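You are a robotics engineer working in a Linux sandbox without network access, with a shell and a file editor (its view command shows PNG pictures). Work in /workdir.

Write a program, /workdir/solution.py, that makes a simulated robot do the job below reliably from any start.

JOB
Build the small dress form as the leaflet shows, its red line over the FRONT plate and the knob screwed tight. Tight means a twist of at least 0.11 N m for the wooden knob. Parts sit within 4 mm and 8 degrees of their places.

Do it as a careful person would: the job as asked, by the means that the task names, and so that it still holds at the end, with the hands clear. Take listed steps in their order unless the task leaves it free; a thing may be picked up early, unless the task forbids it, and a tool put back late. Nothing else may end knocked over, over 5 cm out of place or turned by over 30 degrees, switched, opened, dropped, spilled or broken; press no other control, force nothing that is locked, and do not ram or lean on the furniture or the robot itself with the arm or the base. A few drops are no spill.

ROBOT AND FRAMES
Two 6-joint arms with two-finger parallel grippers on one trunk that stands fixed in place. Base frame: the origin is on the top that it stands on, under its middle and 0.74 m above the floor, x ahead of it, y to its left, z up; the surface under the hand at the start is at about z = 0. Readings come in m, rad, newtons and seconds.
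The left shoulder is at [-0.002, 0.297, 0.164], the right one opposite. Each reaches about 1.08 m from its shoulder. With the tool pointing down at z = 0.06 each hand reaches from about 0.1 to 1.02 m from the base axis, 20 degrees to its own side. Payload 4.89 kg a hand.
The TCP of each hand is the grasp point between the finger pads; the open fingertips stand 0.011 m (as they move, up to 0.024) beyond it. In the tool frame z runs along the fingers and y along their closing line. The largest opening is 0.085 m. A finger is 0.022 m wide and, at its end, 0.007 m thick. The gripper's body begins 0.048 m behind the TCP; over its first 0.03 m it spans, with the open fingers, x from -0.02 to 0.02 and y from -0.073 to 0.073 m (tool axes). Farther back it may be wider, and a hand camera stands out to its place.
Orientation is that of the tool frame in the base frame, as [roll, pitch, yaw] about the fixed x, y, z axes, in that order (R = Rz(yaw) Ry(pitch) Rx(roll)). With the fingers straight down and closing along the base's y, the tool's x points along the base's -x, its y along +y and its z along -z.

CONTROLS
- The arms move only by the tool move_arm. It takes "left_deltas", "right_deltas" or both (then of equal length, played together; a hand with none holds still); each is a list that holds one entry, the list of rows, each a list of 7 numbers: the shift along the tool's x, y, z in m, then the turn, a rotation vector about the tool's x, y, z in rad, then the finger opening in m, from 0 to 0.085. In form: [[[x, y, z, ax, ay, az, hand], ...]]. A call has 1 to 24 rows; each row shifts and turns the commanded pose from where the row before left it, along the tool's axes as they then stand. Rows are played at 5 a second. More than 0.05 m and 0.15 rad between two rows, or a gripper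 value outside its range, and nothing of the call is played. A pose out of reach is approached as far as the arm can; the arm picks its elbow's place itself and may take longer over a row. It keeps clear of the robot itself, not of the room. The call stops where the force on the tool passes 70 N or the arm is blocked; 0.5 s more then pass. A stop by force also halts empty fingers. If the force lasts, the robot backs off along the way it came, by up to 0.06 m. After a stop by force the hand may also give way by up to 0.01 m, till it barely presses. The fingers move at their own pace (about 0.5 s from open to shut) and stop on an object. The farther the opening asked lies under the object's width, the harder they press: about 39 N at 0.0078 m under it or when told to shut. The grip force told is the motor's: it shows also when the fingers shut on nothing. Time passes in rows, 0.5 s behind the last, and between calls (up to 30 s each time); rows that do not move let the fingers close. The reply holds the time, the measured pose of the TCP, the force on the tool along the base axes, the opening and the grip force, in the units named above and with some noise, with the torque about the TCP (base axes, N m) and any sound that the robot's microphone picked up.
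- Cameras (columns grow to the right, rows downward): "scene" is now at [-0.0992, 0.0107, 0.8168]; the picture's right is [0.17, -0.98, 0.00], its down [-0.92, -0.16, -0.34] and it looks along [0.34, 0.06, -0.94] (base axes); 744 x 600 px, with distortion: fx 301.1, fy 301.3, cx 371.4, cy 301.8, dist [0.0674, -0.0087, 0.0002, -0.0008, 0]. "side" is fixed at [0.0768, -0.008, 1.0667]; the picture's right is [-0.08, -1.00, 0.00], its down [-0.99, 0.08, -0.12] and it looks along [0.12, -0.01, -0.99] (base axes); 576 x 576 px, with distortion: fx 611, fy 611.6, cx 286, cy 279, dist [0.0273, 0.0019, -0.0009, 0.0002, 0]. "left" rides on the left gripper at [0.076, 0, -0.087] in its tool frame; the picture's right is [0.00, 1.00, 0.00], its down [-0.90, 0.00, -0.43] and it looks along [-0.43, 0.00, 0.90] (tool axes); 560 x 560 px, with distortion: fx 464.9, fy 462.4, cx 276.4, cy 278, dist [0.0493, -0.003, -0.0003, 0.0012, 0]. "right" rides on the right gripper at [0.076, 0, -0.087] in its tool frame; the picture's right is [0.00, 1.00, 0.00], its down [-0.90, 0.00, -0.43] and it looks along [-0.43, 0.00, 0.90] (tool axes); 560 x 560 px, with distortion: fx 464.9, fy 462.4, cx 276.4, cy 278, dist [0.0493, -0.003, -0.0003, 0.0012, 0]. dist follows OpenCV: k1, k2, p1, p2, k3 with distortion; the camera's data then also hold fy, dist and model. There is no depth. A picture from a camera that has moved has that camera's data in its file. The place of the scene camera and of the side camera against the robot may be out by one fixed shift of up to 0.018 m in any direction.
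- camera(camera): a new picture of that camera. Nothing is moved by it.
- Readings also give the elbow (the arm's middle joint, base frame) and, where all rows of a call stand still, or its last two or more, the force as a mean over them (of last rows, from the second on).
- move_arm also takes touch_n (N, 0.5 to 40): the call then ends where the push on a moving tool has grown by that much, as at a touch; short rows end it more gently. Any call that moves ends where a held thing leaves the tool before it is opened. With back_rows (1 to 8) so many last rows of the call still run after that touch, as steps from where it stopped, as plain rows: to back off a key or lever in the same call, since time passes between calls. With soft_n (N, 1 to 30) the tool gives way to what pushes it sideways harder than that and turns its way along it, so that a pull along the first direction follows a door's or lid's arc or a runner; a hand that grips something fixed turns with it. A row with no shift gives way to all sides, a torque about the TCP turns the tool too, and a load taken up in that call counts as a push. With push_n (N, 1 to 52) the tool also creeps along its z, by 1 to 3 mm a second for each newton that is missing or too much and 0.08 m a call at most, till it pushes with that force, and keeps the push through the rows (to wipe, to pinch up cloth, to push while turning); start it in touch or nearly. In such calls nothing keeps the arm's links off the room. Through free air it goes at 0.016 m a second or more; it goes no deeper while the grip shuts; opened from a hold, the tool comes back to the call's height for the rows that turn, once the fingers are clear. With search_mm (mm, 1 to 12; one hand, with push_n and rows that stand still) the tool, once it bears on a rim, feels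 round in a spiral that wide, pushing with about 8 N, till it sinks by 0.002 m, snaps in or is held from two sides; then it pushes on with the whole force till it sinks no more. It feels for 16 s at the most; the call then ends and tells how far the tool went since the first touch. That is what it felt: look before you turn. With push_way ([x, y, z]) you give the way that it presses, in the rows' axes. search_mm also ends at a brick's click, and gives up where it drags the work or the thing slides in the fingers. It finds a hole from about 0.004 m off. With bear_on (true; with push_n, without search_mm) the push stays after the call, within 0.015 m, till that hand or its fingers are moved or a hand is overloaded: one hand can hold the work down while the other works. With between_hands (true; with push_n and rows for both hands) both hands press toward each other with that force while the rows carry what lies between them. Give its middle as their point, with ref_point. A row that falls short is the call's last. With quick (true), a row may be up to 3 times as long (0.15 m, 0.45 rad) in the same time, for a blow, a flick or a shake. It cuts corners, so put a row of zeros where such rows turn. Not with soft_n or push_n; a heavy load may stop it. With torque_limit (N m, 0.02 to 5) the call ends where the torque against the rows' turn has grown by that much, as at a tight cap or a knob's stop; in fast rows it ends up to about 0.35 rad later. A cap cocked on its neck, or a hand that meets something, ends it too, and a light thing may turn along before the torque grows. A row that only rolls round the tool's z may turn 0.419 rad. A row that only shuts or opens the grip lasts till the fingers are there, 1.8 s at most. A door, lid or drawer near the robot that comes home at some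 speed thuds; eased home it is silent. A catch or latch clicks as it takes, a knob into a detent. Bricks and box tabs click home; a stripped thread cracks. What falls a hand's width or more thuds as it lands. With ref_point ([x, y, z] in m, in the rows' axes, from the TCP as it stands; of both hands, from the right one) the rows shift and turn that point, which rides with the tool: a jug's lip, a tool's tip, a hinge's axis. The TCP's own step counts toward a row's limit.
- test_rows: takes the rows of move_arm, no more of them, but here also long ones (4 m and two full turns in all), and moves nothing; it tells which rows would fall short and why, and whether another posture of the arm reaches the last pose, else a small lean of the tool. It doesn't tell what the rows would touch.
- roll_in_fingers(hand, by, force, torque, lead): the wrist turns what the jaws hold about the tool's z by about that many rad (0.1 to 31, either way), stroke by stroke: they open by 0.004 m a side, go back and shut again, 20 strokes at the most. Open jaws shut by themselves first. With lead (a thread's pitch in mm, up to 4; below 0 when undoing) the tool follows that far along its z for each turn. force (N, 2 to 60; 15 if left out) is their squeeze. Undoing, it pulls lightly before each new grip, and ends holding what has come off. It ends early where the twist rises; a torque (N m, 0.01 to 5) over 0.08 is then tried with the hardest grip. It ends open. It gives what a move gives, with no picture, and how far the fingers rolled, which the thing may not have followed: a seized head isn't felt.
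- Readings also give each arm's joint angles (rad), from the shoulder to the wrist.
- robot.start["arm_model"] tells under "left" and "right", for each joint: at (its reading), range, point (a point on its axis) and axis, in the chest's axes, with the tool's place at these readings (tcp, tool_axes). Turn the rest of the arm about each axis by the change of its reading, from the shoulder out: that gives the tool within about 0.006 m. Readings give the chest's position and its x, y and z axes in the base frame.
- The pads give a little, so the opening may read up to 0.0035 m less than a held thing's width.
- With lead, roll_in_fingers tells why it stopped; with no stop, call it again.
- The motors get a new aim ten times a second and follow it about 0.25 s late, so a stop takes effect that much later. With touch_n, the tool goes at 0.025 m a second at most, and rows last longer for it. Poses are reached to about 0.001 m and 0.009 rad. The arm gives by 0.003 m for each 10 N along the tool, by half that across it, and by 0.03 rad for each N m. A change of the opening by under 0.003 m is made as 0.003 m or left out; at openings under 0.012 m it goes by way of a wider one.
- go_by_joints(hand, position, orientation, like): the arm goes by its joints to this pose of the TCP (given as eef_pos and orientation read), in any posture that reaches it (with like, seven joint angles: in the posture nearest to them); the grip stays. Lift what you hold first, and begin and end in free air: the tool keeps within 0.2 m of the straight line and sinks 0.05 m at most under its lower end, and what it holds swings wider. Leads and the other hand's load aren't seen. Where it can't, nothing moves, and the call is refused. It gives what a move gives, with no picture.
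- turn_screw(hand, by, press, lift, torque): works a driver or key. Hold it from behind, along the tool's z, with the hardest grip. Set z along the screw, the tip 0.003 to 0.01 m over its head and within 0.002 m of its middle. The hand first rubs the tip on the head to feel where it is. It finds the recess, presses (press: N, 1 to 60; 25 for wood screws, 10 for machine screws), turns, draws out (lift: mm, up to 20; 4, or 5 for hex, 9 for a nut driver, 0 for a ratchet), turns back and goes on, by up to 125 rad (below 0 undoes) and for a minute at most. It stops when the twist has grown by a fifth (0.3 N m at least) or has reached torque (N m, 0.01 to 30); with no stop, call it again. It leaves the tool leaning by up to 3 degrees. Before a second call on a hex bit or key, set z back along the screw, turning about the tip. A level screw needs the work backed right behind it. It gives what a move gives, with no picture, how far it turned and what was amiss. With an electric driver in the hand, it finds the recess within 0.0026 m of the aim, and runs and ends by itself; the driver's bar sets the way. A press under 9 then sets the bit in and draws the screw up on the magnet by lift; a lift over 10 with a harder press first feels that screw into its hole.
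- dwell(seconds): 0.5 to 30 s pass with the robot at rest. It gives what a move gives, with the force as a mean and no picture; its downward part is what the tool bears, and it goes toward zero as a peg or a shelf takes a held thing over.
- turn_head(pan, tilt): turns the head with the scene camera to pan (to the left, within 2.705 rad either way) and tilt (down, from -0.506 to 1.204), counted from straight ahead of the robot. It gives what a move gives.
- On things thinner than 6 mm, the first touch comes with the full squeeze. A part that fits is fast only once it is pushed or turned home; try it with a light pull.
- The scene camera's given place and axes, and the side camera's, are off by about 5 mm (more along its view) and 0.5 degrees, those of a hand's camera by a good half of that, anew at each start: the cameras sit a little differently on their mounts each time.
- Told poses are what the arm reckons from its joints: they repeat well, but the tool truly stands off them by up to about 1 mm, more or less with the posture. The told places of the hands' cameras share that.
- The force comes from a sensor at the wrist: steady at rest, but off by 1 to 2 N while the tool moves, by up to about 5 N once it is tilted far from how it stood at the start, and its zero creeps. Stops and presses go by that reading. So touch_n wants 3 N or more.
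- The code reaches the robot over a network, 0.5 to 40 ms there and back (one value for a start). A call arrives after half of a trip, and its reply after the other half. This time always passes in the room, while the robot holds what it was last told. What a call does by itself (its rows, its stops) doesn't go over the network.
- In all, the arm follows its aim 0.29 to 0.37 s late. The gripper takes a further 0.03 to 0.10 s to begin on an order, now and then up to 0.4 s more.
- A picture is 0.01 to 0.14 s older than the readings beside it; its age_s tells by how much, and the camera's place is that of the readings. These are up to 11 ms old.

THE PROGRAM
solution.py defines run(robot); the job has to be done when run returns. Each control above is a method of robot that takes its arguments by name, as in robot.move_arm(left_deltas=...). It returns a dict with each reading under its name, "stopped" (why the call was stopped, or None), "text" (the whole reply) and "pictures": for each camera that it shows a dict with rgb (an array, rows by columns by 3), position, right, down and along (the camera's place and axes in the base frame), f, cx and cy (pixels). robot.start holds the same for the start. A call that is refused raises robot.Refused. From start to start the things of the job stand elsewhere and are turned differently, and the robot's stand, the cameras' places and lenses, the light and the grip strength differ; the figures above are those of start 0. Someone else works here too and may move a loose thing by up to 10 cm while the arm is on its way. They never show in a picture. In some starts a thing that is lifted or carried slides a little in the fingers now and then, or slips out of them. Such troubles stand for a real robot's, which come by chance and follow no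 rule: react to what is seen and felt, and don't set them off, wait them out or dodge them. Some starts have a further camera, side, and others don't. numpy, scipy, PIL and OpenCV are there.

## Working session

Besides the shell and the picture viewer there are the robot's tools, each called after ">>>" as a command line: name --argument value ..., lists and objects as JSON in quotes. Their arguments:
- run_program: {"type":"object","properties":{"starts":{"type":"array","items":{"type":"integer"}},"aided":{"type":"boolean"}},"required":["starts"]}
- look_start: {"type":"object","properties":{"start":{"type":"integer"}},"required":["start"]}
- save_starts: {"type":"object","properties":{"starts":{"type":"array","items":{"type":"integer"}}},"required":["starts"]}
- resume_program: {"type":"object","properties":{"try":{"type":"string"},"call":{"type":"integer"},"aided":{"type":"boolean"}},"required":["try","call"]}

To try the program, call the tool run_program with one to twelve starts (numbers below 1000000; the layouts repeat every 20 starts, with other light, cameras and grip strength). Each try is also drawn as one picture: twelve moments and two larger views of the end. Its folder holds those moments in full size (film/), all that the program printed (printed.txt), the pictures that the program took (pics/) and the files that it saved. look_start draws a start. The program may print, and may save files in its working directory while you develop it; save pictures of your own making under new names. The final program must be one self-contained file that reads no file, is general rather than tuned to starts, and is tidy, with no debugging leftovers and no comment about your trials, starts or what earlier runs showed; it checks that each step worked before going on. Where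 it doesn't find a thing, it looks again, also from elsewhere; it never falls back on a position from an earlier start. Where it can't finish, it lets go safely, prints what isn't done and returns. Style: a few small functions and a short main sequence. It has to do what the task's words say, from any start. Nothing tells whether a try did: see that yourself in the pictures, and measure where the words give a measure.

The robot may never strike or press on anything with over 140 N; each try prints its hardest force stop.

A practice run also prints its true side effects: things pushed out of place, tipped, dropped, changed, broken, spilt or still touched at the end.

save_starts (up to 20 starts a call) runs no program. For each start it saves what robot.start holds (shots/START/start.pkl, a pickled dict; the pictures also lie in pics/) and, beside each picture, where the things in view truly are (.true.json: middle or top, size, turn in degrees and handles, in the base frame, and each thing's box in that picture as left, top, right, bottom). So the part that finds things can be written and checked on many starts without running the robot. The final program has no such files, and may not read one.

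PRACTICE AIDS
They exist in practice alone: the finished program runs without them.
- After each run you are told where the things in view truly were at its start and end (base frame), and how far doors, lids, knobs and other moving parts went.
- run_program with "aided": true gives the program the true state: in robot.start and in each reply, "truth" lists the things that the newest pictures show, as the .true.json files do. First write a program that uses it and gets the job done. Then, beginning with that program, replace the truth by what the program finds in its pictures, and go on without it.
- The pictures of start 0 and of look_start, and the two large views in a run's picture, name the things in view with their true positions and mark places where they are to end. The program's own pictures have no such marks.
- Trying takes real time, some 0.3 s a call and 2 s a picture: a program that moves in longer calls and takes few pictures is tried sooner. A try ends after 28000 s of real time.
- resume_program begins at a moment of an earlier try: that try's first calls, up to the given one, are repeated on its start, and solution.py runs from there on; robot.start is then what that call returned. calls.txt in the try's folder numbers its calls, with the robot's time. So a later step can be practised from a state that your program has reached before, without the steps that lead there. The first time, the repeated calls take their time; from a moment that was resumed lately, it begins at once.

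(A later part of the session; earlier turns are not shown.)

>>> run_program --starts '[262,263,264,265,267,268,269,270,271,272,273,274]'

```text
start 262: the program ran to its end; ended at 1647 s after 598 calls; force stops 0; side effects: none; picture: runs/044_start262/film.png
truly, at the start (base frame, m): iron foot middle [0.141, -0.008, 0.019], turned -81.0 degrees; square pole middle [0.181, 0.293, 0.131], turned -90.0 degrees; pin dish middle [0.164, 0.19, 0.021], turned -90.0 degrees; wooden column middle [0.069, 0.293, 0.029], turned -90.0 degrees; hip piece middle [0.093, -0.167, 0.033], turned -95.0 degrees; waist piece middle [0.082, -0.271, 0.022], turned -95.0 degrees; bust piece middle [0.187, -0.18, 0.046], turned -96.0 degrees; neck plate middle [0.064, 0.225, 0.013], turned -90.0 degrees; arm middle [0.159, -0.302, 0.083], turned -95.0 degrees; arm middle [0.21, -0.307, 0.083], turned -95.0 degrees; wooden knob middle [0.064, 0.159, 0.022], turned -90.0 degrees; dress form leaflet middle [0.388, 0.001, 0.133], turned -84.0 degrees; body parts board middle [0.138, -0.224, 0.067], turned -95.0 degrees
truly, at the end (base frame, m): iron foot middle [0.141, -0.008, 0.019], turned -81.0 degrees; square pole middle [0.141, -0.008, 0.135], turned -81.0 degrees; pin dish middle [0.141, -0.008, 0.044], turned 98.0 degrees; wooden column middle [0.141, -0.008, 0.063], turned 8.0 degrees; hip piece middle [0.142, -0.008, 0.109], turned -82.0 degrees; waist piece middle [0.141, -0.008, 0.148], turned -82.0 degrees; bust piece middle [0.137, -0.009, 0.2], turned -82.0 degrees; neck plate middle [0.141, -0.009, 0.243], turned -172.0 degrees; arm middle [0.134, 0.045, 0.159], turned 98.0 degrees; arm middle [0.148, -0.061, 0.159], turned -82.0 degrees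; wooden knob middle [0.141, -0.009, 0.262], turned -138.0 degrees
END {'MISHAP': 6, 'hunt': 6, 'DROP': 0}

start 263: the program ran to its end; ended at 697 s after 213 calls; force stops 0; side effects: none; picture: runs/044_start263/film.png
truly, at the start (base frame, m): iron foot middle [0.146, -0.012, 0.019], turned -80.0 degrees; square pole middle [0.182, 0.293, 0.131], turned -92.0 degrees; pin dish middle [0.162, 0.191, 0.021], turned -92.0 degrees; wooden column middle [0.07, 0.297, 0.029], turned -92.0 degrees; hip piece middle [0.08, -0.184, 0.033], turned -91.0 degrees; waist piece middle [0.076, -0.288, 0.022], turned -91.0 degrees; bust piece middle [0.175, -0.19, 0.046], turned -91.0 degrees; neck plate middle [0.063, 0.229, 0.013], turned -92.0 degrees; arm middle [0.157, -0.314, 0.083], turned -91.0 degrees; arm middle [0.207, -0.315, 0.083], turned -91.0 degrees; wooden knob middle [0.061, 0.163, 0.022], turned -92.0 degrees; dress form leaflet middle [0.409, 0.013, 0.133], turned -101.0 degrees; body parts board middle [0.13, -0.237, 0.067], turned -91.0 degrees; stand parts board middle [0.118, 0.227, 0.017], turned -92.0 degrees
truly, at the end (base frame, m): iron foot middle [0.228, 0.029, 0.019], turned -82.0 degrees; square pole middle [0.253, 0.206, 0.008], turned 88.0 degrees; pin dish middle [0.16, 0.191, 0.021], turned -91.0 degrees; wooden column middle [0.065, 0.296, 0.029], turned -91.0 degrees; hip piece middle [0.08, -0.184, 0.033], turned -91.0 degrees; waist piece middle [0.076, -0.288, 0.022], turned -91.0 degrees; bust piece middle [0.175, -0.19, 0.046], turned -91.0 degrees; neck plate middle [0.06, 0.228, 0.013], turned -90.0 degrees; arm middle [0.157, -0.314, 0.083], turned -91.0 degrees; arm middle [0.207, -0.315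, 0.083], turned -91.0 degrees; wooden knob middle [0.059, 0.162, 0.022], turned -91.0 degrees
CRASH Abort()

start 264: the program ran to its end; ended at 1062 s after 412 calls; force stops 0; side effects: none; picture: runs/044_start264/film.png
truly, at the start (base frame, m): iron foot middle [0.143, -0.026, 0.019], turned -100.0 degrees; square pole middle [0.181, 0.293, 0.131], turned -90.0 degrees; pin dish middle [0.164, 0.19, 0.021], turned -90.0 degrees; wooden column middle [0.069, 0.293, 0.029], turned -90.0 degrees; hip piece middle [0.08, -0.184, 0.033], turned -89.0 degrees; waist piece middle [0.083, -0.288, 0.022], turned -86.0 degrees; bust piece middle [0.176, -0.184, 0.046], turned -89.0 degrees; neck plate middle [0.064, 0.225, 0.013], turned -90.0 degrees; arm middle [0.165, -0.308, 0.083], turned -88.0 degrees; arm middle [0.215, -0.307, 0.083], turned -88.0 degrees; wooden knob middle [0.064, 0.159, 0.022], turned -90.0 degrees; dress form leaflet middle [0.401, 0.037, 0.133], turned -85.0 degrees; body parts board middle [0.133, -0.233, 0.067], turned -88.0 degrees
truly, at the end (base frame, m): iron foot middle [0.143, -0.026, 0.019], turned -100.0 degrees; square pole middle [0.143, -0.026, 0.135], turned -101.0 degrees; pin dish middle [0.143, -0.026, 0.044], turned 79.0 degrees; wooden column middle [0.143, -0.026, 0.063], turned -101.0 degrees; hip piece middle [0.145, -0.026, 0.109], turned -101.0 degrees; waist piece middle [0.143, -0.026, 0.148], turned -101.0 degrees; bust piece middle [0.14, -0.025, 0.2], turned -102.0 degrees; neck plate middle [0.144, -0.026, 0.243], turned -12.0 degrees; arm middle [0.132, -0.079, 0.159], turned -103.0 degrees; arm middle [0.155, 0.026, 0.159], turned 79.0 degrees; wooden knob middle [0.144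, -0.026, 0.262], turned -100.0 degrees
END {'MISHAP': 0, 'hunt': 0, 'DROP': 0}

start 265: the program ran to its end; ended at 1032 s after 395 calls; force stops 0; side effects: none; picture: runs/044_start265/film.png
truly, at the start (base frame, m): iron foot middle [0.174, 0.019, 0.019], turned -71.0 degrees; square pole middle [0.18, 0.297, 0.131], turned -86.0 degrees; pin dish middle [0.17, 0.193, 0.021], turned -86.0 degrees; wooden column middle [0.068, 0.289, 0.029], turned -86.0 degrees; hip piece middle [0.069, -0.156, 0.033], turned -86.0 degrees; waist piece middle [0.076, -0.259, 0.022], turned -86.0 degrees; bust piece middle [0.164, -0.153, 0.046], turned -86.0 degrees; neck plate middle [0.068, 0.221, 0.013], turned -86.0 degrees; arm middle [0.157, -0.278, 0.083], turned -86.0 degrees; arm middle [0.209, -0.274, 0.083], turned -86.0 degrees; wooden knob middle [0.073, 0.155, 0.022], turned -86.0 degrees; dress form leaflet middle [0.396, -0.018, 0.133], turned -95.0 degrees; body parts board middle [0.124, -0.204, 0.067], turned -86.0 degrees
truly, at the end (base frame, m): iron foot middle [0.174, 0.02, 0.019], turned -71.0 degrees; square pole middle [0.175, 0.02, 0.135], turned -71.0 degrees; pin dish middle [0.174, 0.02, 0.044], turned -162.0 degrees; wooden column middle [0.174, 0.02, 0.063], turned 18.0 degrees; hip piece middle [0.176, 0.02, 0.109], turned -73.0 degrees; waist piece middle [0.175, 0.02, 0.148], turned -73.0 degrees; bust piece middle [0.172, 0.019, 0.2], turned -72.0 degrees; neck plate middle [0.175, 0.02, 0.243], turned 18.0 degrees; arm middle [0.158, 0.072, 0.159], turned 108.0 degrees; arm middle [0.191, -0.03, 0.159], turned -72.0 degrees; wooden knob middle [0.175, 0.02, 0.262], turned -128.0 degrees
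END {'MISHAP': 0, 'hunt': 0, 'DROP': 0}

start 267: the program ran to its end; ended at 1233 s after 499 calls; force stops 0; side effects: none; picture: runs/044_start267/film.png
truly, at the start (base frame, m): iron foot middle [0.169, 0.014, 0.019], turned -76.0 degrees; square pole middle [0.181, 0.293, 0.131], turned -90.0 degrees; pin dish middle [0.164, 0.19, 0.021], turned -90.0 degrees; wooden column middle [0.069, 0.293, 0.029], turned -90.0 degrees; hip piece middle [0.053, -0.177, 0.033], turned -76.0 degrees; waist piece middle [0.077, -0.278, 0.022], turned -76.0 degrees; bust piece middle [0.146, -0.158, 0.046], turned -76.0 degrees; neck plate middle [0.064, 0.225, 0.013], turned -90.0 degrees; arm middle [0.161, -0.282, 0.083], turned -76.0 degrees; arm middle [0.209, -0.27, 0.083], turned -76.0 degrees; wooden knob middle [0.064, 0.159, 0.022], turned -90.0 degrees; dress form leaflet middle [0.365, 0.01, 0.133], turned -92.0 degrees; body parts board middle [0.115, -0.215, 0.067], turned -76.0 degrees
truly, at the end (base frame, m): iron foot middle [0.173, 0.015, 0.019], turned -83.0 degrees; square pole middle [0.173, 0.015, 0.135], turned 9.0 degrees; pin dish middle [0.173, 0.015, 0.044], turned -173.0 degrees; wooden column middle [0.173, 0.015, 0.063], turned -81.0 degrees; hip piece middle [0.175, 0.015, 0.109], turned -81.0 degrees; waist piece middle [0.173, 0.015, 0.148], turned -80.0 degrees; bust piece middle [0.17, 0.014, 0.2], turned -81.0 degrees; neck plate middle [0.174, 0.015, 0.243], turned 9.0 degrees; arm middle [0.165, 0.068, 0.159], turned 100.0 degrees; arm middle [0.182, -0.037, 0.159], turned -81.0 degrees; wooden knob middle [0.173, 0.015, 0.262], turned -19.0 degrees
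END {'MISHAP': 0, 'hunt': 0, 'DROP': 0}

start 268: the program ran to its end; ended at 1185 s after 455 calls; force stops 0; side effects: none; picture: runs/044_start268/film.png
truly, at the start (base frame, m): iron foot middle [0.146, -0.027, 0.019], turned -79.0 degrees; square pole middle [0.179, 0.298, 0.131], turned -94.0 degrees; pin dish middle [0.154, 0.196, 0.021], turned -94.0 degrees; wooden column middle [0.067, 0.306, 0.029], turned -94.0 degrees; hip piece middle [0.106, -0.187, 0.033], turned -97.0 degrees; waist piece middle [0.092, -0.29, 0.022], turned -99.0 degrees; bust piece middle [0.199, -0.202, 0.046], turned -97.0 degrees; neck plate middle [0.057, 0.238, 0.013], turned -94.0 degrees; arm middle [0.17, -0.324, 0.083], turned -97.0 degrees; arm middle [0.22, -0.329, 0.083], turned -97.0 degrees; wooden knob middle [0.052, 0.173, 0.022], turned -94.0 degrees; dress form leaflet middle [0.396, -0.032, 0.133], turned -103.0 degrees; body parts board middle [0.15, -0.245, 0.067], turned -97.0 degrees
truly, at the end (base frame, m): iron foot middle [0.146, -0.027, 0.019], turned -79.0 degrees; square pole middle [0.147, -0.027, 0.135], turned -79.0 degrees; pin dish middle [0.147, -0.027, 0.044], turned -80.0 degrees; wooden column middle [0.147, -0.027, 0.063], turned -80.0 degrees; hip piece middle [0.148, -0.027, 0.109], turned -81.0 degrees; waist piece middle [0.147, -0.027, 0.148], turned -79.0 degrees; bust piece middle [0.144, -0.027, 0.2], turned -81.0 degrees; neck plate middle [0.147, -0.027, 0.243], turned -81.0 degrees; arm middle [0.139, 0.027, 0.159], turned 99.0 degrees; arm middle [0.156, -0.078, 0.159], turned -81.0 degrees; wooden knob middle [0.147, -0.027, 0.262], turned -12.0 degrees
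END {'MISHAP': 0, 'hunt': 0, 'DROP': 0}

start 269: the program ran to its end; ended at 1217 s after 493 calls; force stops 0; side effects: none; picture: runs/044_start269/film.png
truly, at the start (base frame, m): iron foot middle [0.157, -0.025, 0.019], turned -82.0 degrees; square pole middle [0.177, 0.302, 0.131], turned -93.0 degrees; pin dish middle [0.156, 0.2, 0.021], turned -93.0 degrees; wooden column middle [0.066, 0.307, 0.029], turned -93.0 degrees; hip piece middle [0.146, -0.192, 0.033], turned -89.0 degrees; waist piece middle [0.146, -0.296, 0.022], turned -89.0 degrees; bust piece middle [0.241, -0.196, 0.046], turned -89.0 degrees; neck plate middle [0.057, 0.24, 0.013], turned -93.0 degrees; arm middle [0.227, -0.319, 0.083], turned -89.0 degrees; arm middle [0.276, -0.319, 0.083], turned -89.0 degrees; wooden knob middle [0.054, 0.174, 0.022], turned -93.0 degrees; dress form leaflet middle [0.409, -0.024, 0.133], turned -93.0 degrees; body parts board middle [0.196, -0.244, 0.067], turned -89.0 degrees
truly, at the end (base frame, m): iron foot middle [0.156, -0.024, 0.019], turned -86.0 degrees; square pole middle [0.156, -0.024, 0.135], turned -85.0 degrees; pin dish middle [0.156, -0.024, 0.044], turned -177.0 degrees; wooden column middle [0.156, -0.024, 0.063], turned 5.0 degrees; hip piece middle [0.157, -0.024, 0.109], turned -85.0 degrees; waist piece middle [0.155, -0.024, 0.148], turned -85.0 degrees; bust piece middle [0.152, -0.024, 0.2], turned -85.0 degrees; neck plate middle [0.156, -0.024, 0.243], turned -175.0 degrees; arm middle [0.161, -0.077, 0.159], turned -85.0 degrees; arm middle [0.15, 0.028, 0.159], turned 95.0 degrees; wooden knob middle [0.156, -0.024, 0.262], turned -145.0 degrees
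END {'MISHAP': 0, 'hunt': 1, 'DROP': 0}

start 270: the program ran to its end; ended at 1116 s after 434 calls; force stops 0; side effects: none; picture: runs/044_start270/film.png
truly, at the start (base frame, m): iron foot middle [0.168, 0.003, 0.019], turned -105.0 degrees; square pole middle [0.182, 0.291, 0.131], turned -89.0 degrees; pin dish middle [0.167, 0.188, 0.021], turned -89.0 degrees; wooden column middle [0.07, 0.289, 0.029], turned -89.0 degrees; hip piece middle [0.086, -0.154, 0.033], turned -90.0 degrees; waist piece middle [0.087, -0.258, 0.022], turned -88.0 degrees; bust piece middle [0.181, -0.156, 0.046], turned -89.0 degrees; neck plate middle [0.066, 0.221, 0.013], turned -89.0 degrees; arm middle [0.169, -0.281, 0.083], turned -88.0 degrees; arm middle [0.218, -0.279, 0.083], turned -88.0 degrees; wooden knob middle [0.067, 0.155, 0.022], turned -89.0 degrees; dress form leaflet middle [0.403, -0.035, 0.133], turned -79.0 degrees; body parts board middle [0.137, -0.205, 0.067], turned -88.0 degrees
truly, at the end (base frame, m): iron foot middle [0.168, 0.003, 0.019], turned -105.0 degrees; square pole middle [0.168, 0.003, 0.135], turned -105.0 degrees; pin dish middle [0.168, 0.003, 0.044], turned 74.0 degrees; wooden column middle [0.168, 0.003, 0.063], turned -105.0 degrees; hip piece middle [0.17, 0.002, 0.109], turned -105.0 degrees; waist piece middle [0.168, 0.003, 0.148], turned -107.0 degrees; bust piece middle [0.165, 0.004, 0.2], turned -106.0 degrees; neck plate middle [0.168, 0.003, 0.243], turned -16.0 degrees; arm middle [0.153, -0.048, 0.159], turned -107.0 degrees; arm middle [0.183, 0.054, 0.159], turned 74.0 degrees; wooden knob middle [0.169, 0.003, 0.262], turned -164.0 degrees
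END {'MISHAP': 0, 'hunt': 0, 'DROP': 0}

start 271: the program ran to its end; ended at 1077 s after 416 calls; force stops 0; side effects: none; picture: runs/044_start271/film.png
truly, at the start (base frame, m): iron foot middle [0.138, 0.028, 0.019], turned -88.0 degrees; square pole middle [0.181, 0.293, 0.131], turned -90.0 degrees; pin dish middle [0.164, 0.19, 0.021], turned -90.0 degrees; wooden column middle [0.069, 0.293, 0.029], turned -90.0 degrees; hip piece middle [0.105, -0.16, 0.033], turned -92.0 degrees; waist piece middle [0.101, -0.265, 0.022], turned -92.0 degrees; bust piece middle [0.2, -0.167, 0.046], turned -92.0 degrees; neck plate middle [0.064, 0.225, 0.013], turned -90.0 degrees; arm middle [0.18, -0.29, 0.083], turned -92.0 degrees; arm middle [0.231, -0.292, 0.083], turned -92.0 degrees; wooden knob middle [0.064, 0.159, 0.022], turned -90.0 degrees; dress form leaflet middle [0.39, -0.013, 0.133], turned -86.0 degrees; body parts board middle [0.154, -0.214, 0.067], turned -92.0 degrees
truly, at the end (base frame, m): iron foot middle [0.137, 0.028, 0.019], turned -88.0 degrees; square pole middle [0.137, 0.029, 0.135], turned -89.0 degrees; pin dish middle [0.137, 0.028, 0.044], turned 1.0 degrees; wooden column middle [0.137, 0.028, 0.063], turned 1.0 degrees; hip piece middle [0.138, 0.028, 0.109], turned -91.0 degrees; waist piece middle [0.136, 0.029, 0.148], turned -91.0 degrees; bust piece middle [0.133, 0.029, 0.2], turned -91.0 degrees; neck plate middle [0.136, 0.029, 0.243], turned -91.0 degrees; arm middle [0.136, -0.025, 0.159], turned -91.0 degrees; arm middle [0.137, 0.081, 0.159], turned 89.0 degrees; wooden knob middle [0.136, 0.03, 0.262], turned 31.0 degrees
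END {'MISHAP': 0, 'hunt': 0, 'DROP': 0}

start 272: the program ran to its end; ended at 1329 s after 479 calls; force stops 0; side effects: none; picture: runs/044_start272/film.png
truly, at the start (base frame, m): iron foot middle [0.162, -0.038, 0.019], turned -86.0 degrees; square pole middle [0.182, 0.291, 0.131], turned -90.0 degrees; pin dish middle [0.164, 0.189, 0.021], turned -90.0 degrees; wooden column middle [0.07, 0.292, 0.029], turned -90.0 degrees; hip piece middle [0.073, -0.176, 0.033], turned -89.0 degrees; waist piece middle [0.074, -0.28, 0.022], turned -89.0 degrees; bust piece middle [0.168, -0.178, 0.046], turned -88.0 degrees; neck plate middle [0.064, 0.224, 0.013], turned -90.0 degrees; arm middle [0.156, -0.302, 0.083], turned -88.0 degrees; arm middle [0.206, -0.3, 0.083], turned -88.0 degrees; wooden knob middle [0.064, 0.158, 0.022], turned -90.0 degrees; dress form leaflet middle [0.375, -0.037, 0.133], turned -82.0 degrees; body parts board middle [0.125, -0.227, 0.067], turned -88.0 degrees
truly, at the end (base frame, m): iron foot middle [0.162, -0.038, 0.019], turned -86.0 degrees; square pole middle [0.162, -0.039, 0.135], turned -86.0 degrees; pin dish middle [0.162, -0.038, 0.044], turned -176.0 degrees; wooden column middle [0.162, -0.038, 0.063], turned 93.0 degrees; hip piece middle [0.163, -0.038, 0.109], turned -88.0 degrees; waist piece middle [0.162, -0.039, 0.148], turned -88.0 degrees; bust piece middle [0.159, -0.039, 0.2], turned -88.0 degrees; neck plate middle [0.162, -0.039, 0.243], turned -88.0 degrees; arm middle [0.16, 0.015, 0.159], turned 92.0 degrees; arm middle [0.164, -0.092, 0.159], turned -88.0 degrees; wooden knob middle [0.162, -0.039, 0.262], turned 39.0 degrees
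END {'MISHAP': 1, 'hunt': 4, 'DROP': 0}

start 273: the program ran to its end; ended at 2070 s after 676 calls; force stops 0; side effects: none; picture: runs/044_start273/film.png
truly, at the start (base frame, m): iron foot middle [0.151, -0.006, 0.019], turned -118.0 degrees; square pole middle [0.182, 0.303, 0.131], turned -90.0 degrees; pin dish middle [0.166, 0.2, 0.021], turned -90.0 degrees; wooden column middle [0.07, 0.302, 0.029], turned -90.0 degrees; hip piece middle [0.25, -0.274, 0.033], turned -63.0 degrees; waist piece middle [0.296, -0.367, 0.022], turned -63.0 degrees; bust piece middle [0.337, -0.234, 0.046], turned -62.0 degrees; neck plate middle [0.066, 0.234, 0.013], turned -90.0 degrees; arm middle [0.378, -0.352, 0.083], turned -63.0 degrees; arm middle [0.422, -0.33, 0.083], turned -63.0 degrees; wooden knob middle [0.066, 0.168, 0.022], turned -90.0 degrees; dress form leaflet middle [0.417, 0.046, 0.133], turned -77.0 degrees; body parts board middle [0.318, -0.297, 0.067], turned -63.0 degrees
truly, at the end (base frame, m): iron foot middle [0.151, -0.006, 0.019], turned -118.0 degrees; square pole middle [0.151, -0.006, 0.135], turned -118.0 degrees; pin dish middle [0.313, 0.323, 0.007], turned -30.0 degrees; wooden column middle [0.071, 0.302, 0.029], turned -90.0 degrees; hip piece middle [0.25, -0.274, 0.033], turned -63.0 degrees; waist piece middle [0.296, -0.367, 0.022], turned -63.0 degrees; bust piece middle [0.337, -0.234, 0.046], turned -62.0 degrees; neck plate middle [0.066, 0.234, 0.013], turned -90.0 degrees; arm middle [0.378, -0.352, 0.083], turned -63.0 degrees; arm middle [0.422, -0.33, 0.083], turned -63.0 degrees; wooden knob middle [0.066, 0.168, 0.022], turned -90.0 degrees; stand parts board middle [0.121, 0.234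, 0.017], turned -90.0 degrees; dress form leaflet middle [0.417, 0.046, 0.133], turned -77.0 degrees
CRASH Abort()

start 274: the program ran to its end; ended at 1028 s after 401 calls; force stops 0; side effects: none; picture: runs/044_start274/film.png
truly, at the start (base frame, m): iron foot middle [0.158, -0.026, 0.019], turned -107.0 degrees; square pole middle [0.181, 0.293, 0.131], turned -90.0 degrees; pin dish middle [0.164, 0.19, 0.021], turned -90.0 degrees; wooden column middle [0.069, 0.293, 0.029], turned -90.0 degrees; hip piece middle [0.073, -0.176, 0.033], turned -89.0 degrees; waist piece middle [0.074, -0.28, 0.022], turned -89.0 degrees; bust piece middle [0.168, -0.178, 0.046], turned -88.0 degrees; neck plate middle [0.064, 0.225, 0.013], turned -90.0 degrees; arm middle [0.155, -0.302, 0.083], turned -88.0 degrees; arm middle [0.205, -0.301, 0.083], turned -88.0 degrees; wooden knob middle [0.064, 0.159, 0.022], turned -90.0 degrees; dress form leaflet middle [0.412, 0.006, 0.133], turned -97.0 degrees
truly, at the end (base frame, m): iron foot middle [0.158, -0.026, 0.019], turned -107.0 degrees; square pole middle [0.157, -0.027, 0.135], turned -107.0 degrees; pin dish middle [0.158, -0.026, 0.044], turned -108.0 degrees; wooden column middle [0.158, -0.026, 0.063], turned 71.0 degrees; hip piece middle [0.159, -0.027, 0.109], turned -108.0 degrees; waist piece middle [0.157, -0.027, 0.148], turned -107.0 degrees; bust piece middle [0.154, -0.026, 0.2], turned -108.0 degrees; neck plate middle [0.158, -0.027, 0.243], turned -108.0 degrees; arm middle [0.174, 0.025, 0.159], turned 72.0 degrees; arm middle [0.142, -0.077, 0.159], turned -108.0 degrees; wooden knob middle [0.157, -0.027, 0.262], turned 133.0 degrees
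END {'MISHAP': 0, 'hunt': 0, 'DROP': 0}
```

```bash
cd /workdir/dev; grep -v "^snap\|^travel" ../runs/044_start263/log.txt | cut -c1-230 | head -130
```

```text
seek leaflet [  408.2    16.6     0.     -0.     -0.  -1759.6] [0.201 0.15  0.265 0.784]
seek stand board [  115.    231.2    -0.     -0.     -0.  -1599.9] [0.292 0.906]
seek body board [  128.   -233.6     0.     -0.     -0.  -1591.2] [0.269 0.571 0.835]
seek foot [  143.     -9.9     0.      0.      0.  -1399.2] [0.909]
calibrate right 4 [-1.719 -0.144 -0.629 -0.092 -1.559 -0.652] [  144.2   -10.4     0.      0.      0.  -1406.4]
calibrate left 4 [ 0.46  -0.646  2.748  0.923  0.386 -0.288] [  145.    -13.1     0.      0.      0.  -1402.5]
look over foot [0.149 0.137 0.17  0.137] [ 3.2 -7.3  0.   0.   0.  -5.1]
look over stand board [0.605] [-1.316  1.592  0.     0.     0.     3.283]
relocate pole [-1.899  3.088 -0.005 -0.275 -0.508  1.27 ] 0.644 True
relocate pole [-0.8  1.  -0.7 -2.5  7.2  1. ] 0.906 True
relocate dish [-0.123 -0.889 -0.074 -0.287 -0.048  0.005] 0.647 True
relocate dish [ 0.267  2.768 -1.01  -0.09   0.274 -0.913] 0.935 True
relocate column [-0.098 -0.131 -0.011 -0.071  0.129 -0.557] 0.654 True
relocate neck plate [-0.251 -0.319 -0.004 -0.031 -0.012 -0.478] 0.654 True
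relocate knob [-0.466 -0.136 -0.038  0.053 -0.    -0.027] 0.569 True
relocate knob [-0.166  2.728 -0.051 -0.028  0.009 -1.742] 0.849 True
look over body board [0.594] [4.3 6.8 0.  0.  0.  1.2]
relocate hip [-0.007  0.737 -0.041  0.014  0.084 -1.405] 0.603 True
relocate hip [-0.15  -0.084 -0.714  0.955  0.932 -1.174] 0.808 True
relocate waist [-0.555  0.194 -0.035  0.094  0.07  -1.397] 0.595 True
relocate waist [ -2.2 -10.1  -0.2  -0.   -0.3  15.1] 0.869 True
relocate bust [ 0.4 -0.4 -0.  -0.   0.1  8.3] 0.702 True
relocate first arm [ 1.835 -1.023  0.109 -0.004  0.119  1.296] 0.376 True
relocate first arm [-0.3 -9.3 -0.1 -0.2 -0.2 18.9] 0.811 True
relocate second arm [-1.244 -0.091 -0.153 -0.099 -0.15  -0.262] 0.648 True
relocate second arm [ -2.1  -9.5  -0.3   1.6  -0.1 -14.4] 0.803 True
===== pole 167.100
relocate pole [-0.179 -0.038 -0.103 -0.54   0.42  -1.341] 0.900 True
plan pole 4 11
take pole left [    9.1    -0.    126.7 -2996.2     0.    944.7] 0.010
relocate pole [ 2.511 -3.54   0.008  1.028  0.035 -1.617] 0.963 True
gap 0.010 38.4 [1.4 0.4 0.3]
lifted pole 0.010 0.900
lifted pole 0.010 0.900
in hand pole [ 2.1 -4.2  0.5 -6.2  8.  -3.7] 0.882
peep [ 88  60 184 189 211 124  41   0  25  55 221 179 217 143   0   0   0] [1 1 1 1 1 1 1 1 1 1 1 1 0 0 1 1 1]
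in hand pole [  2.1  -0.9  -0.    3.7 -18.5   0.2] 0.931
base foot [ 0.355 -1.188 -0.002 -0.011 -0.016  0.697] 0.114
MISHAP the foot is not where it was
in hand pole [  1.    0.4   0.8   3.2 -24.2   0.9] 0.963
set down [ -3.7  -2.2  -1.6  12.7 -15.7  -0.5]
follow foot [ 0.   0.1  0.   0.   0.  -4.1] 0.222
seek foot [  234.3    26.8     0.      0.      0.  -1459. ] [0.793]
look over foot [0.669 0.615 0.6   0.597] [-3.9  0.5  0.   0.   0.   9.5]
inspect pole [ 260.6  317.1  -12.9 1014.6 -964.  1294.7] 0.000 True
hunt pole [0.261 0.199 0.   ] [(0.7, [262.0, 205.0, 14.0]), (0.41, [229.0, 151.0, 113.0]), (0.41, [284.0, 245.0, 113.0]), (0.42, [176.0, 220.0, 131.0])]
inspect pole [ 261.1  332.     4.6 1549.8  -30.9  -29.4] 0.777 True
plan pole 4 0
plan pole 4 37
take pole left [    0.     20.2   160.4  1399.4 -1399.4  1073.8] 0.010
relocate pole [-7.5  0.   1.8  0.1  1.7 -0.2] 0.960 False
MISHAP it is not where it was
inspect pole [ 266.3  329.6   -5.9 1520.2 -363.1  311.4] 0.000 True
hunt pole [ 0.262  0.207 -0.   ] [(0.78, [254.0, 205.0, 23.0]), (0.55, [243.0, 260.0, 105.0])]
inspect pole [  247.     80.     18.5 -1295.3 -1134.2 -1162.1] 0.670 True
inspect pole [  224.    198.3   210.  -2626.8     9.7  -171.7] 0.334 True
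hunt pole [0.26 0.27 0.  ] [(0.92, [256.0, 212.0, 4.0]), (0.49, [283.0, 270.0, 113.0]), (0.48, [207.0, 322.0, 112.0])]
inspect pole [ 263.6  330.2   -4.4 1405.4  796.3 -870.9] 0.000 True
hunt pole [0.26 0.09 0.  ] [(0.41, [250.0, 181.0, 62.0]), (0.49, [233.0, 96.0, 118.0])]
hunt pole [0.44 0.27 0.  ] []
hunt pole [0.08 0.27 0.  ] []
hunt pole [0.44 0.09 0.  ] []
hunt pole [0.08 0.09 0.  ] []
hunt pole [0.26 0.45 0.  ] []
hunt pole [ 0.26 -0.09  0.  ] []
hunt pole [0.44 0.45 0.  ] []
hunt pole [0.08 0.45 0.  ] []
hunt pole [0.6  0.27 0.  ] []
hunt pole [ 0.44 -0.09  0.  ] []
hunt pole [ 0.08 -0.09  0.  ] []
hunt pole [0.6  0.09 0.  ] []
hunt pole [0.6  0.45 0.  ] []
Traceback (most recent call last):
  File "solution.py", line 1704, in run
    try: _run(robot); log('END',N); print('END',N)
         ~~~~^^^^^^^
  File "solution.py", line 1653, in run
    build_in(rig, name)
    ~~~~~~~~^^^^^^^^^^^
  File "solution.py", line 1626, in build_in
    bring(rig, name)
    ~~~~~^^^^^^^^^^^
  File "solution.py", line 1592, in bring
    find(rig, name)
    ~~~~^^^^^^^^^^^
  File "solution.py", line 1323, in find
    hunt(rig, name)
    ~~~~^^^^^^^^^^^
  File "solution.py", line 1220, in hunt
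    for guess in guesses(rig, name):
                 ~~~~~~~^^^^^^^^^^^
  File "solution.py", line 1213, in guesses
    yield from candidates(rig, views, name, spot)
               ~~~~~~~~~~^^^^^^^^^^^^^^^^^^^^^^^^
  File "solution.py", line 1197, in candidates
    log("hunt", name, spot, [(round(float(s), 2), (middle(name, p) * 1000).round().tolist()) for p, s in found if s > 0.4])
    ~~~^^^^^^^^^^^^^^^^^^^^^^^^^^^^^^^^^^^^^^^^^^^^^^^^^^^^^^^^^^^^^^^^^^^^^^^^^^^^^^^^^^^^^^^^^^^^^^^^^^^^^^^^^^^^^^^^^^^^
  File "solution.py", line 1701, in log
    if N['MISHAP']>9+2*N['DROP'] or N['hunt']>16+5*N['DROP']: N['MISHAP']=N['hunt']=-999; raise Abort()
                                                                                          ^^^^^^^^^^^^^
<run_path>.Abort
```

View /workdir/runs/044_start263/film.png

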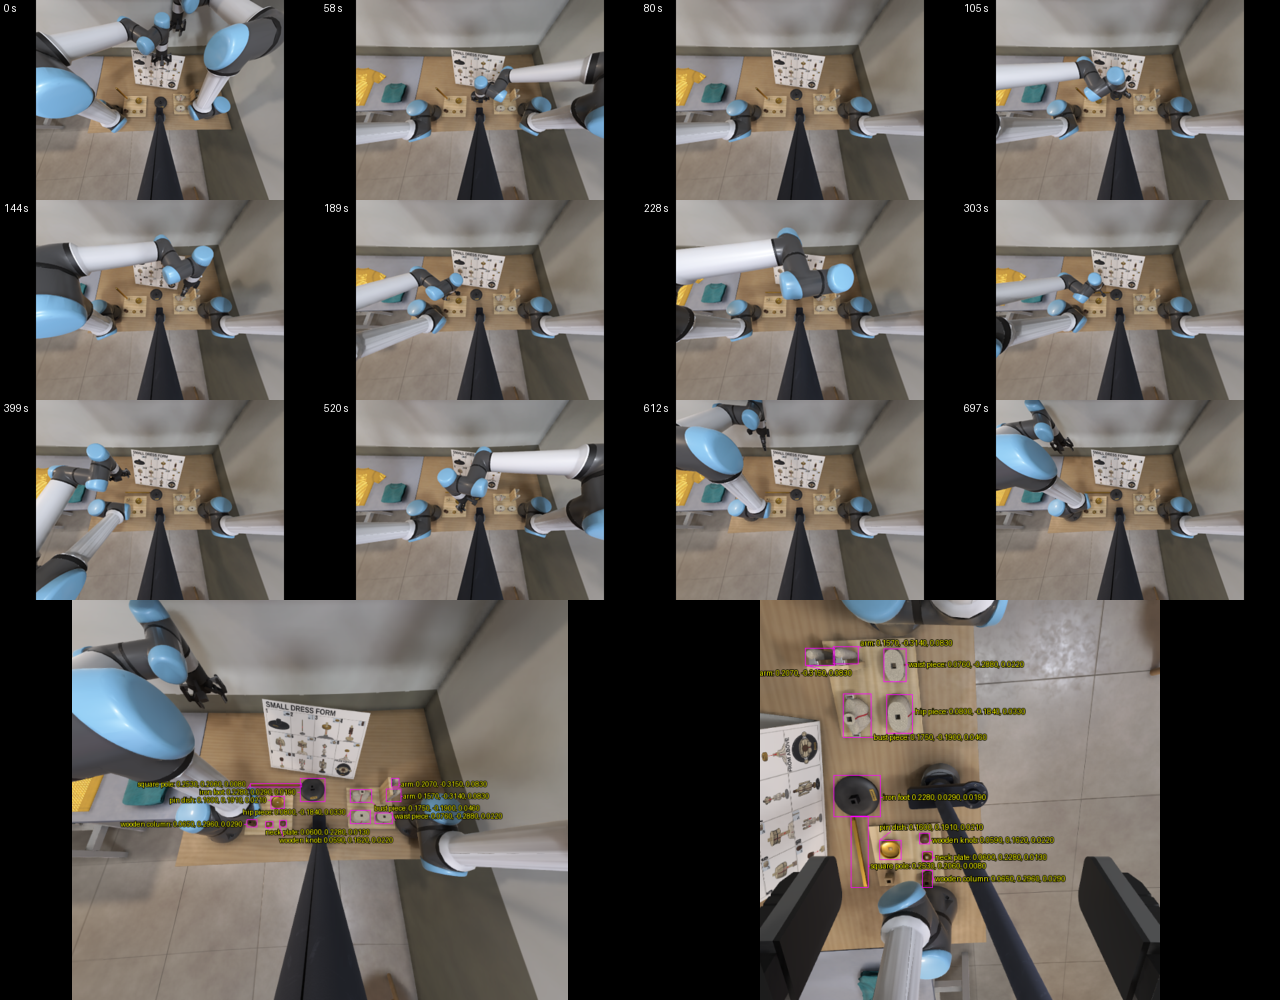

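```bash
cd /workdir/dev; grep -v "^snap\|^travel" ../runs/044_start273/log.txt | cut -c1-230 | head -170
```

```text
seek leaflet [  421.3    40.3     0.      0.      0.  -1342. ] [0.175 0.215 0.168 0.746 0.411 0.348]
seek stand board [  125.2   229.8     0.      0.      0.  -1570.4] [0.347 0.914]
seek body board [  323.7  -304.2    -0.      0.      0.  -1109.3] [0.401 0.575 0.419 0.446 0.493 0.768]
seek foot [  154.4   -13.1     0.     -0.     -0.  -2084.9] [0.854]
calibrate left 4 [-1.4 -2.7  2.7  1.7 -4.6 -0.7] [  151.6    -7.6     0.     -0.     -0.  -2067.3]
calibrate right 4 [-0.992 -0.156  3.648  0.69   1.614  1.457] [  151.6    -6.9     0.     -0.     -0.  -2065.2]
look over foot [0.952 0.845 0.841 0.852] [-0.6 -0.3  0.   0.   0.  -4.9]
look over stand board [0.946] [-4.1 -4.1  0.   0.   0.   1.5]
relocate pole [ 0.109  0.013  0.     0.523 -0.294 -2.696] 0.924 True
relocate dish [-0.088  0.177  0.074  0.005  0.015 -0.669] 0.915 True
relocate column [ 0.119 -0.254  0.038  0.041 -0.012 -0.091] 0.922 True
relocate neck plate [ 0.039 -0.042 -0.014 -0.013  0.018  0.5  ] 0.906 True
relocate knob [ 0.003  0.003  0.003  0.009 -0.045  0.226] 0.893 True
look over body board [0.821] [-7.8 -1.2  0.   0.   0.   4.1]
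relocate hip [ 0.8  0.9  0.1 -0.1  0.   6.8] 0.823 True
relocate waist [ 1.138  0.196  0.087  0.     0.039 -2.442] 0.865 True
relocate bust [ 0.4  0.4  0.1 -0.1 -0.  11.3] 0.837 True
relocate first arm [-0.9 -0.5 -0.   0.3 -0.1 -5.8] 0.800 True
relocate second arm [-0.4 -0.3  0.1 -0.1  0.2  4.5] 0.801 True
===== pole 149.200
relocate pole [-0.432 -0.844  0.172 -0.897 -2.729 -1.409] 0.807 True
plan pole 4 12
take pole right [   0.     9.1  126.7 1872.5 1872.5 -590.4] 0.010
relocate pole [-0.006  0.471 -0.     0.02   2.587 -0.206] 0.959 True
gap 0.010 36.0 [1.7 2.5 2.2]
lifted pole 0.010 1.300
lifted pole 0.010 1.100
in hand pole [ 1.4 -0.2 -0.2 -5.9  6.   1.6] 0.966
peep [131 200 173  89   9  38  95 190 177 213 200  44   0   0  89 221 207] [1 1 1 1 1 1 1 1 1 1 1 1 1 0 1 1 1]
in hand pole [-0.4  0.8  0.5  5.5 -0.8 -0.2] 0.963
base foot [ 0.5 -0.3 -0.1  0.4 -0.2  5.9] 0.931
in hand pole [-0.286  0.34  -0.228 -2.07   0.731  0.529] 0.950
base foot [ 0.007  0.316 -0.098  0.057 -0.229  0.722] 0.958
try (0, 0) 0.000 False 6.113 [0.4 1.5 1.8]
stopped: stopped in row 11 (right hand): the force on the tool changed by as much as was asked; the commanded pose now lies on the row's line, as far along as the tool got
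seat -0.487 [0.8 0.6 3.3]
relocate pole [-0.5  0.4 -0.6  4.8  0.3  2.3] 0.894 True
seated pole [-0.5  0.4 -0.6  4.8  0.3  2.3] 0 0
===== dish 212.800
relocate dish [ 0.632 -0.203 -0.27   0.408  0.275  3.302] 0.900 True
plan dish 4 12
take dish right [   -1.3    -6.3    21.3 -1642.   2000.8   549.4] 0.058
relocate dish [ 0.086 -0.023  0.063  0.699 -0.078  0.398] 0.803 True
gap 0.058 35.9 [-0.8  1.   0. ]
lifted dish 0.058 0.100
lifted dish 0.058 0.900
in hand dish [  0.7  -0.2   0.2  -2.1 -15.2   6.3] 0.837
peep [130 163 135 101  90  95 122 156 174 188 138  53   0  18 123 178 204] [1 1 1 1 1 1 1 1 1 1 1 1 1 0 1 1 1]
in hand dish [ -1.7  -3.2   3.1  70.4 -28.2   3.2] 0.846
base pole [-0.2  0.  -0.   1.4 -0.3 -5.4] 0.913
in hand dish [ 0.048 -0.254 -0.178 -0.46  -1.054 -0.254] 0.853
base pole [-0.371 -0.012 -0.313  2.259  0.069 -2.317] 0.944
MISHAP it has slid in the fingers
in hand dish [ 0.364  0.654  1.004  0.487  1.202 -0.907] 0.899
stopped: stopped in row 10 (right hand): the force on the tool changed by as much as was asked; the commanded pose now lies on the row's line, as far along as the tool got
set down [-0.374 -0.468  0.05  -0.398  0.68   0.638]
follow foot [ 0.5  0.8  0.   0.  -0.   9.7] 0.882
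seek foot [  151.9    -7.5    -0.2    -0.     -0.  -2052.5] [0.876]
inspect dish [  241.8   -33.8    22.6  -342.8  1502.6 -2077.8] 0.396 True
hunt dish [ 0.245 -0.039  0.   ] [(0.93, [238.0, -27.0, 8.0])]
inspect dish [237.3 -27.3   0.   -0.4  -1.4 854.1] 0.886 True
plan dish 4 0
plan dish 0 0
plan dish 0 0
plan dish 10 42
take dish right [   -1.8    -9.1    21.3 -1762.  -1446.  -1017.3] 0.058
relocate dish [ 0.011  0.135 -0.07  -0.272  0.213  0.787] 0.931 True
gap 0.058 35.8 [2.9 1.7 3.1]
lifted dish 0.058 0.500
lifted dish 0.058 0.700
in hand dish [ 1.002  0.478  0.217  0.219 -0.088  0.393] 0.936
in hand dish [ 1.074  0.536 -0.694 -0.255 -0.393  0.851] 0.934
stopped: stopped in row 12 (right hand): the force on the tool changed by as much as was asked; the commanded pose now lies on the row's line, as far along as the tool got
set down [-0.4  0.2  0.4 -0.4  5.5 -2.8]
inspect dish [  275.4  -165.9    31.  -1740.9   438.6   -56.2] 0.251 True
hunt dish [ 0.277 -0.159  0.   ] [(0.95, [262.0, -185.0, 11.0]), (0.55, [276.0, -187.0, 29.0])]
inspect dish [ 262.3 -186.     4.3 -140.7  224.3 2976.1] 0.943 True
plan dish 4 0
plan dish 0 0
plan dish 0 0
plan dish 10 31
take dish left [   3.     4.4   25.2 2486.4 1329.  -666.2] 0.058
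relocate dish [ 0.43   0.616 -0.052 -0.296  0.435  2.276] 0.830 True
gap 0.058 36.0 [-0.6 -1.4  1.2]
lifted dish 0.058 0.900
lifted dish 0.058 1.600
in hand dish [-0.299  0.439  0.332  2.935 -0.245  1.248] 0.867
in hand dish [-0.589 -0.223 -1.189  0.307 -2.12  -0.628] 0.845
stopped: stopped in row 12 (left hand): the force on the tool changed by as much as was asked; the commanded pose now lies on the row's line, as far along as the tool got
set down [-0.067  0.055  0.138  3.094 -2.414 -0.397]
inspect dish [ 395.   341.4   29.1 1239.  1897.4 1910.6] 0.418 True
hunt dish [0.4   0.347 0.   ] [(0.9, [382.0, 330.0, 9.0]), (0.47, [396.0, 334.0, 26.0])]
inspect dish [ 381.7  329.3   -0.   -10.     5.4 2781.7] 0.835 True
plan dish 4 0
plan dish 0 0
plan dish 0 0
plan dish 10 138
take dish left [   -1.5    -7.4    23.5 -1559.   1899.7   645.8] 0.058
relocate dish [ 0.127 -0.216 -0.201 -0.443 -0.278  1.005] 0.830 True
gap 0.058 35.7 [ 0.7 -0.5  0.6]
lifted dish 0.058 0.800
lifted dish 0.058 1.200
in hand dish [ 0.5    0.765 -0.419 -3.213 -1.762  1.201] 0.833
in hand dish [-0.254 -0.867 -0.646  2.558 -2.209  0.921] 0.823
stopped: stopped in row 12 (left hand): the force on the tool changed by as much as was asked; the commanded pose now lies on the row's line, as far along as the tool got
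set down [-0.6  0.3  0.2  3.1  1.9  4.5]
inspect dish [  398.    311.6    27.2   -96.1 -2052.9  1854.5] 0.418 True
hunt dish [0.396 0.305 0.   ] [(0.89, [385.0, 283.0, 7.0]), (0.65, [398.0, 289.0, 28.0]), (0.59, [415.0, 272.0, 31.0])]
inspect dish [  385.1   282.7     0.      8.1    -6.1 -1586.9] 0.913 True
plan dish 4 0
plan dish 0 0
plan dish 0 0
plan dish 10 51
take dish left [  -9.1    1.8   21.3 2626.2 -258.7 1516.3] 0.058
relocate dish [ 0.036 -0.19  -0.066 -0.121  0.219  2.211] 0.938 True
gap 0.058 35.6 [ 0.5 -1.   0. ]
lifted dish 0.058 0.700
lifted dish 0.058 0.600
in hand dish [ 0.348 -1.05  -0.254 -3.887  0.043  0.463] 0.945
in hand dish [ -2.   -0.3  -0.1 -16.1 -26.1   2.4] 0.923
stopped: stopped in row 12 (left hand): the force on the tool changed by as much as was asked; the commanded pose now lies on the row's line, as far along as the tool got
set down [ 0.1  0.1 -0.3  7.8  5.4  0.8]
inspect dish [  188.4  -131.     31.8 -1983.8   432.3  1331. ] 0.429 True
hunt dish [ 0.184 -0.126  0.   ] [(0.93, [159.0, -112.0, 8.0]), (0.4, [175.0, -74.0, 38.0])]
inspect dish [ 158.6 -111.6   -0.2   -3.6    5.6 1140.6] 0.928 True
plan dish 4 0
plan dish 0 0
plan dish 0 0
plan dish 10 73
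take dish right [   -1.     -5.2    25.2 -1712.9  2087.1   459. ] 0.058
relocate dish [ 0.759  0.083 -0.021  0.327 -1.015  0.415] 0.936 True
gap 0.058 35.6 [1.5 1.  1.8]
lifted dish 0.058 1.500
lifted dish 0.058 1.900
in hand dish [-0.4  0.7 -0.1  2.6 -7.4  3.1] 0.893
in hand dish [ 0.954  0.686 -0.797  0.017  1.103 -0.466] 0.828
stopped: stopped in row 11 (right hand): the force on the tool changed by as much as was asked; the commanded pose now lies on the row's line, as far along as the tool got
set down [-0.3  0.4  0.6 -4.2  1.4 -3.7]
inspect dish [  243.3  -102.9    29.1 -1321.    584.9   465.2] 0.249 True
hunt dish [ 0.244 -0.096  0.   ] [(0.9, [250.0, -124.0, 8.0])]
inspect dish [ 249.7 -123.7   -0.3   -2.2   -3.5 2189. ] 0.910 True
plan dish 4 0
plan dish 0 0
plan dish 0 0
plan dish 10 75
take dish left [    3.     -4.4    25.2 -2486.4  1329.    666.2] 0.058
relocate dish [-0.924  0.771  0.209  0.939  0.947 -2.528] 0.866 True
gap 0.058 36.1 [ 0.5 -0.3  0.3]
lifted dish 0.058 1.700
lifted dish 0.058 1.600
in hand dish [ 0.  -0.2 -0.1  2.1  5.6 -1.5] 0.802
in hand dish [  1.5  -1.3   0.3  49.3 -14.1  15.1] 0.796
stopped: stopped in row 13 (left hand): the force on the tool changed by as much as was asked; the commanded pose now lies on the row's line, as far along as the tool got
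set down [-0.6  0.2 -0.   7.4 -1.3 -0.3]
inspect dish [  380.    391.5    26.  -1604.6   295.5  -904.5] 0.423 True
hunt dish [0.385 0.397 0.   ] [(0.91, [368.0, 378.0, 8.0]), (0.55, [380.0, 382.0, 32.0]), (0.46, [356.0, 393.0, 31.0]), (0.49, [350.0, 372.0, 31.0]), (0.44, [369.0, 362.0, 27.0]), (0.46, [378.0, 399.0, 35.0])]
inspect dish [  368.3   377.5    -0.2    15.3    -0.4 -2716.5] 0.865 True
plan dish 4 0
plan dish 0 0
plan dish 0 0
plan dish 10 114
take dish left [  -4.4   -3.    25.2 -764.3 2519.7  204.8] 0.058
relocate dish [-0.023 -0.525 -0.012  0.263 -0.812 -1.85 ] 0.820 True
gap 0.058 36.7 [ 0.  -0.3  0.4]
lifted dish 0.058 1.000
lifted dish 0.058 0.600
in hand dish [ 0.9  0.5 -0.2  2.  -9.4  2. ] 0.852
MISHAP it slipped out of the fingers
hunt dish [0.35  0.399 0.   ] [(0.89, [366.0, 381.0, 8.0]), (0.55, [363.0, 395.0, 31.0]), (0.46, [343.0, 380.0, 32.0]), (0.43, [347.0, 365.0, 37.0]), (0.45, [383.0, 381.0, 23.0])]
inspect dish [  366.4   380.9    -0.2     7.7     3.9 -2979. ] 0.855 True
```

```bash
cd /workdir/dev; grep -h '"dish": Part' src_v*/f_plan.py; grep -l "hunt dish" ../runs/*/log.txt; grep -h -A12 "inspect dish" $(grep -l "hunt dish" ../runs/0[0-3]*/log.txt) | grep "inspect dish\|plan dish\|take dish\|=====" | cut -c1-150 | head -60; cat tfall.py; cat fall.py | head -60
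```

```text
    "dish": Part("pole", 24, 222, 4, -1, ROUND, (-37, -45, 0), (8,)),
    "dish": Part("pole", 24, 222, 4, -1, ROUND, (-37, -45, 0), (-2, 8, 16)),
    "dish": Part("pole", 24, 222, 4, -1, ROUND, (-37, -45, 0), (-2, 8, 16)),
    "dish": Part("pole", 24, 222, 4, -1, ROUND, (-37, -45, 0), (-2, 8, 16)),
    "dish": Part("pole", 24, 222, 4, -1, ROUND, (-37, -45, 0), (-2, 8, 16)),
    "dish": Part("pole", 24, 222, 4, -1, ROUND, (-37, -45, 0), (-2, 8, 16)),
../runs/044_start273/log.txt
from fall import *
from multiprocessing import Pool
F=pickle.load(open('falls.pkl','rb'))
def job(i):
    n,name,T=F[i]
    if T[2,3]<-.2: return i,'off',0
    rig=state(n,name); rig.remove(name); rig.poses[name]=T; out=[]; t=time.time()
    solve(rig,name,out); return i,'|'.join(out),time.time()-t
if __name__=='__main__':
    I=eval(sys.argv[1]); R=Pool(2).map(job,I,1); pickle.dump(R,open(sys.argv[2],'wb'))
    for name in STEPS:
        r=[x for x in R if F[x[0]][1]==name]
        print(name,len(r),'off',sum(x[1]=='off' for x in r),'stuck at once',[x[0] for x in r if 'XXXX' in x[1] and '|' not in x[1]],'later',[x[0] for x in r if 'XXXX' in x[1] and '|' in x[1]],'t %.0f'%np.mean([x[2] for x in r] or [0]))
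# my own rough drop model, from my measured shapes: where could a slipped part come to rest?
import os; os.environ['OMP_NUM_THREADS']='1'
import mujoco
from tplan import *
from scipy.spatial import ConvexHull
def state(n,name):
    rig=setup(n)
    for k in STEPS[:STEPS.index(name)]:
        seat=seats(rig,k)[0]; rig.remove(k)
        rig.done[k]=shift(*seat[:3,3]) if k=='pole' else rig.done[PARTS[kind(k)].base]@settled(k,seat); rig.poses[k]=nominal(rig,k)
    return rig
S=lambda a:' '.join('%.5f'%x for x in np.ravel(a))
def quat(T): return S(np.roll(Rotation.from_matrix(T[:3,:3]).as_quat(),1))
def model(rig,name):
    g=['<geom type="box" pos="0.33 0 -0.05" size="0.38 0.6 0.05"/>']
    for T,(a,b,c) in rig.solids([name])+MAST+[box(80,0,0,150,60,420),box(80,0,0,150,60,-420)]:
        g.append(f'<geom type="{"box" if b else "cylinder"}" pos="{S(T[:3,3])}" quat="{quat(T)}" size="{S([a,b,c] if b else [a,c])}"/>')
    P=surface(name); parts=[P]
    if kind(name)=='arm': parts=[P[P[:,0]>-.011],P[P[:,0]<-.011]]
    ms=''.join(f'<mesh name="m{i}" vertex="{S(p[ConvexHull(p).vertices])}"/>' for i,p in enumerate(parts))
    gs=''.join(f'<geom type="mesh" mesh="m{i}" density="700" condim="6" friction="0.6 0.005 0.0004"/>' for i in range(len(parts)))
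    return mujoco.MjModel.from_xml_string(f'<mujoco><option timestep="0.001" cone="elliptic"/><default><geom solref="0.004 1"/></default><asset>{ms}</asset><worldbody>{"".join(g)}<body><freejoint/>{gs}</body></worldbody></mujoco>')
def drop(n,name,rng):
    rig=state(n,name); M=model(rig,name); D=mujoco.MjData(M); src=rig.poses[name]; part=PARTS[kind(name)]
    a=src[:3,3]+[0,0,LIFT+.02]; b=(base_of(rig,name)@seats(rig,name)[0])[:3,3]+[0,0,part.depth*MM+.04]
    u=rng.random(); p=a+(b-a)*[u,u,u**.5]+np.r_[rng.normal(size=2)*.025,0]
    T=shift(*p)@turn('z',rng.uniform(0,7))@turn('x',rng.normal()*.1)
    D.qpos[:]=np.r_[p,np.array(quat(T).split(),float)]; D.qvel[:]=np.r_[unit(b-a)*rng.uniform(0,.15),rng.normal(size=3)]
    mujoco.mj_forward(M,D)
    if D.ncon: return drop(n,name,rng)
    mujoco.mj_step(M,D,4000)
    T=shift(*D.qpos[:3]); T[:3,:3]=Rotation.from_quat(np.roll(D.qpos[3:],-1)).as_matrix(); return T
if __name__=='__main__':
    rng=np.random.default_rng(1); out=[]
    for k in range(400):
        n,name=int(rng.integers(0,20)),STEPS[k%10]
        if n==6: n=7
        out.append((n,name,drop(n,name,rng)))
    pickle.dump(out,open('falls.pkl','wb'))
    for name in STEPS:
        z=np.array([middle(name,T)[2] for n,k,T in out if k==name]); print(name,'off table',(z<-.02).sum(),'high',(z>.06).sum(),np.sort(z*1000).round().astype(int)[::3])
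```

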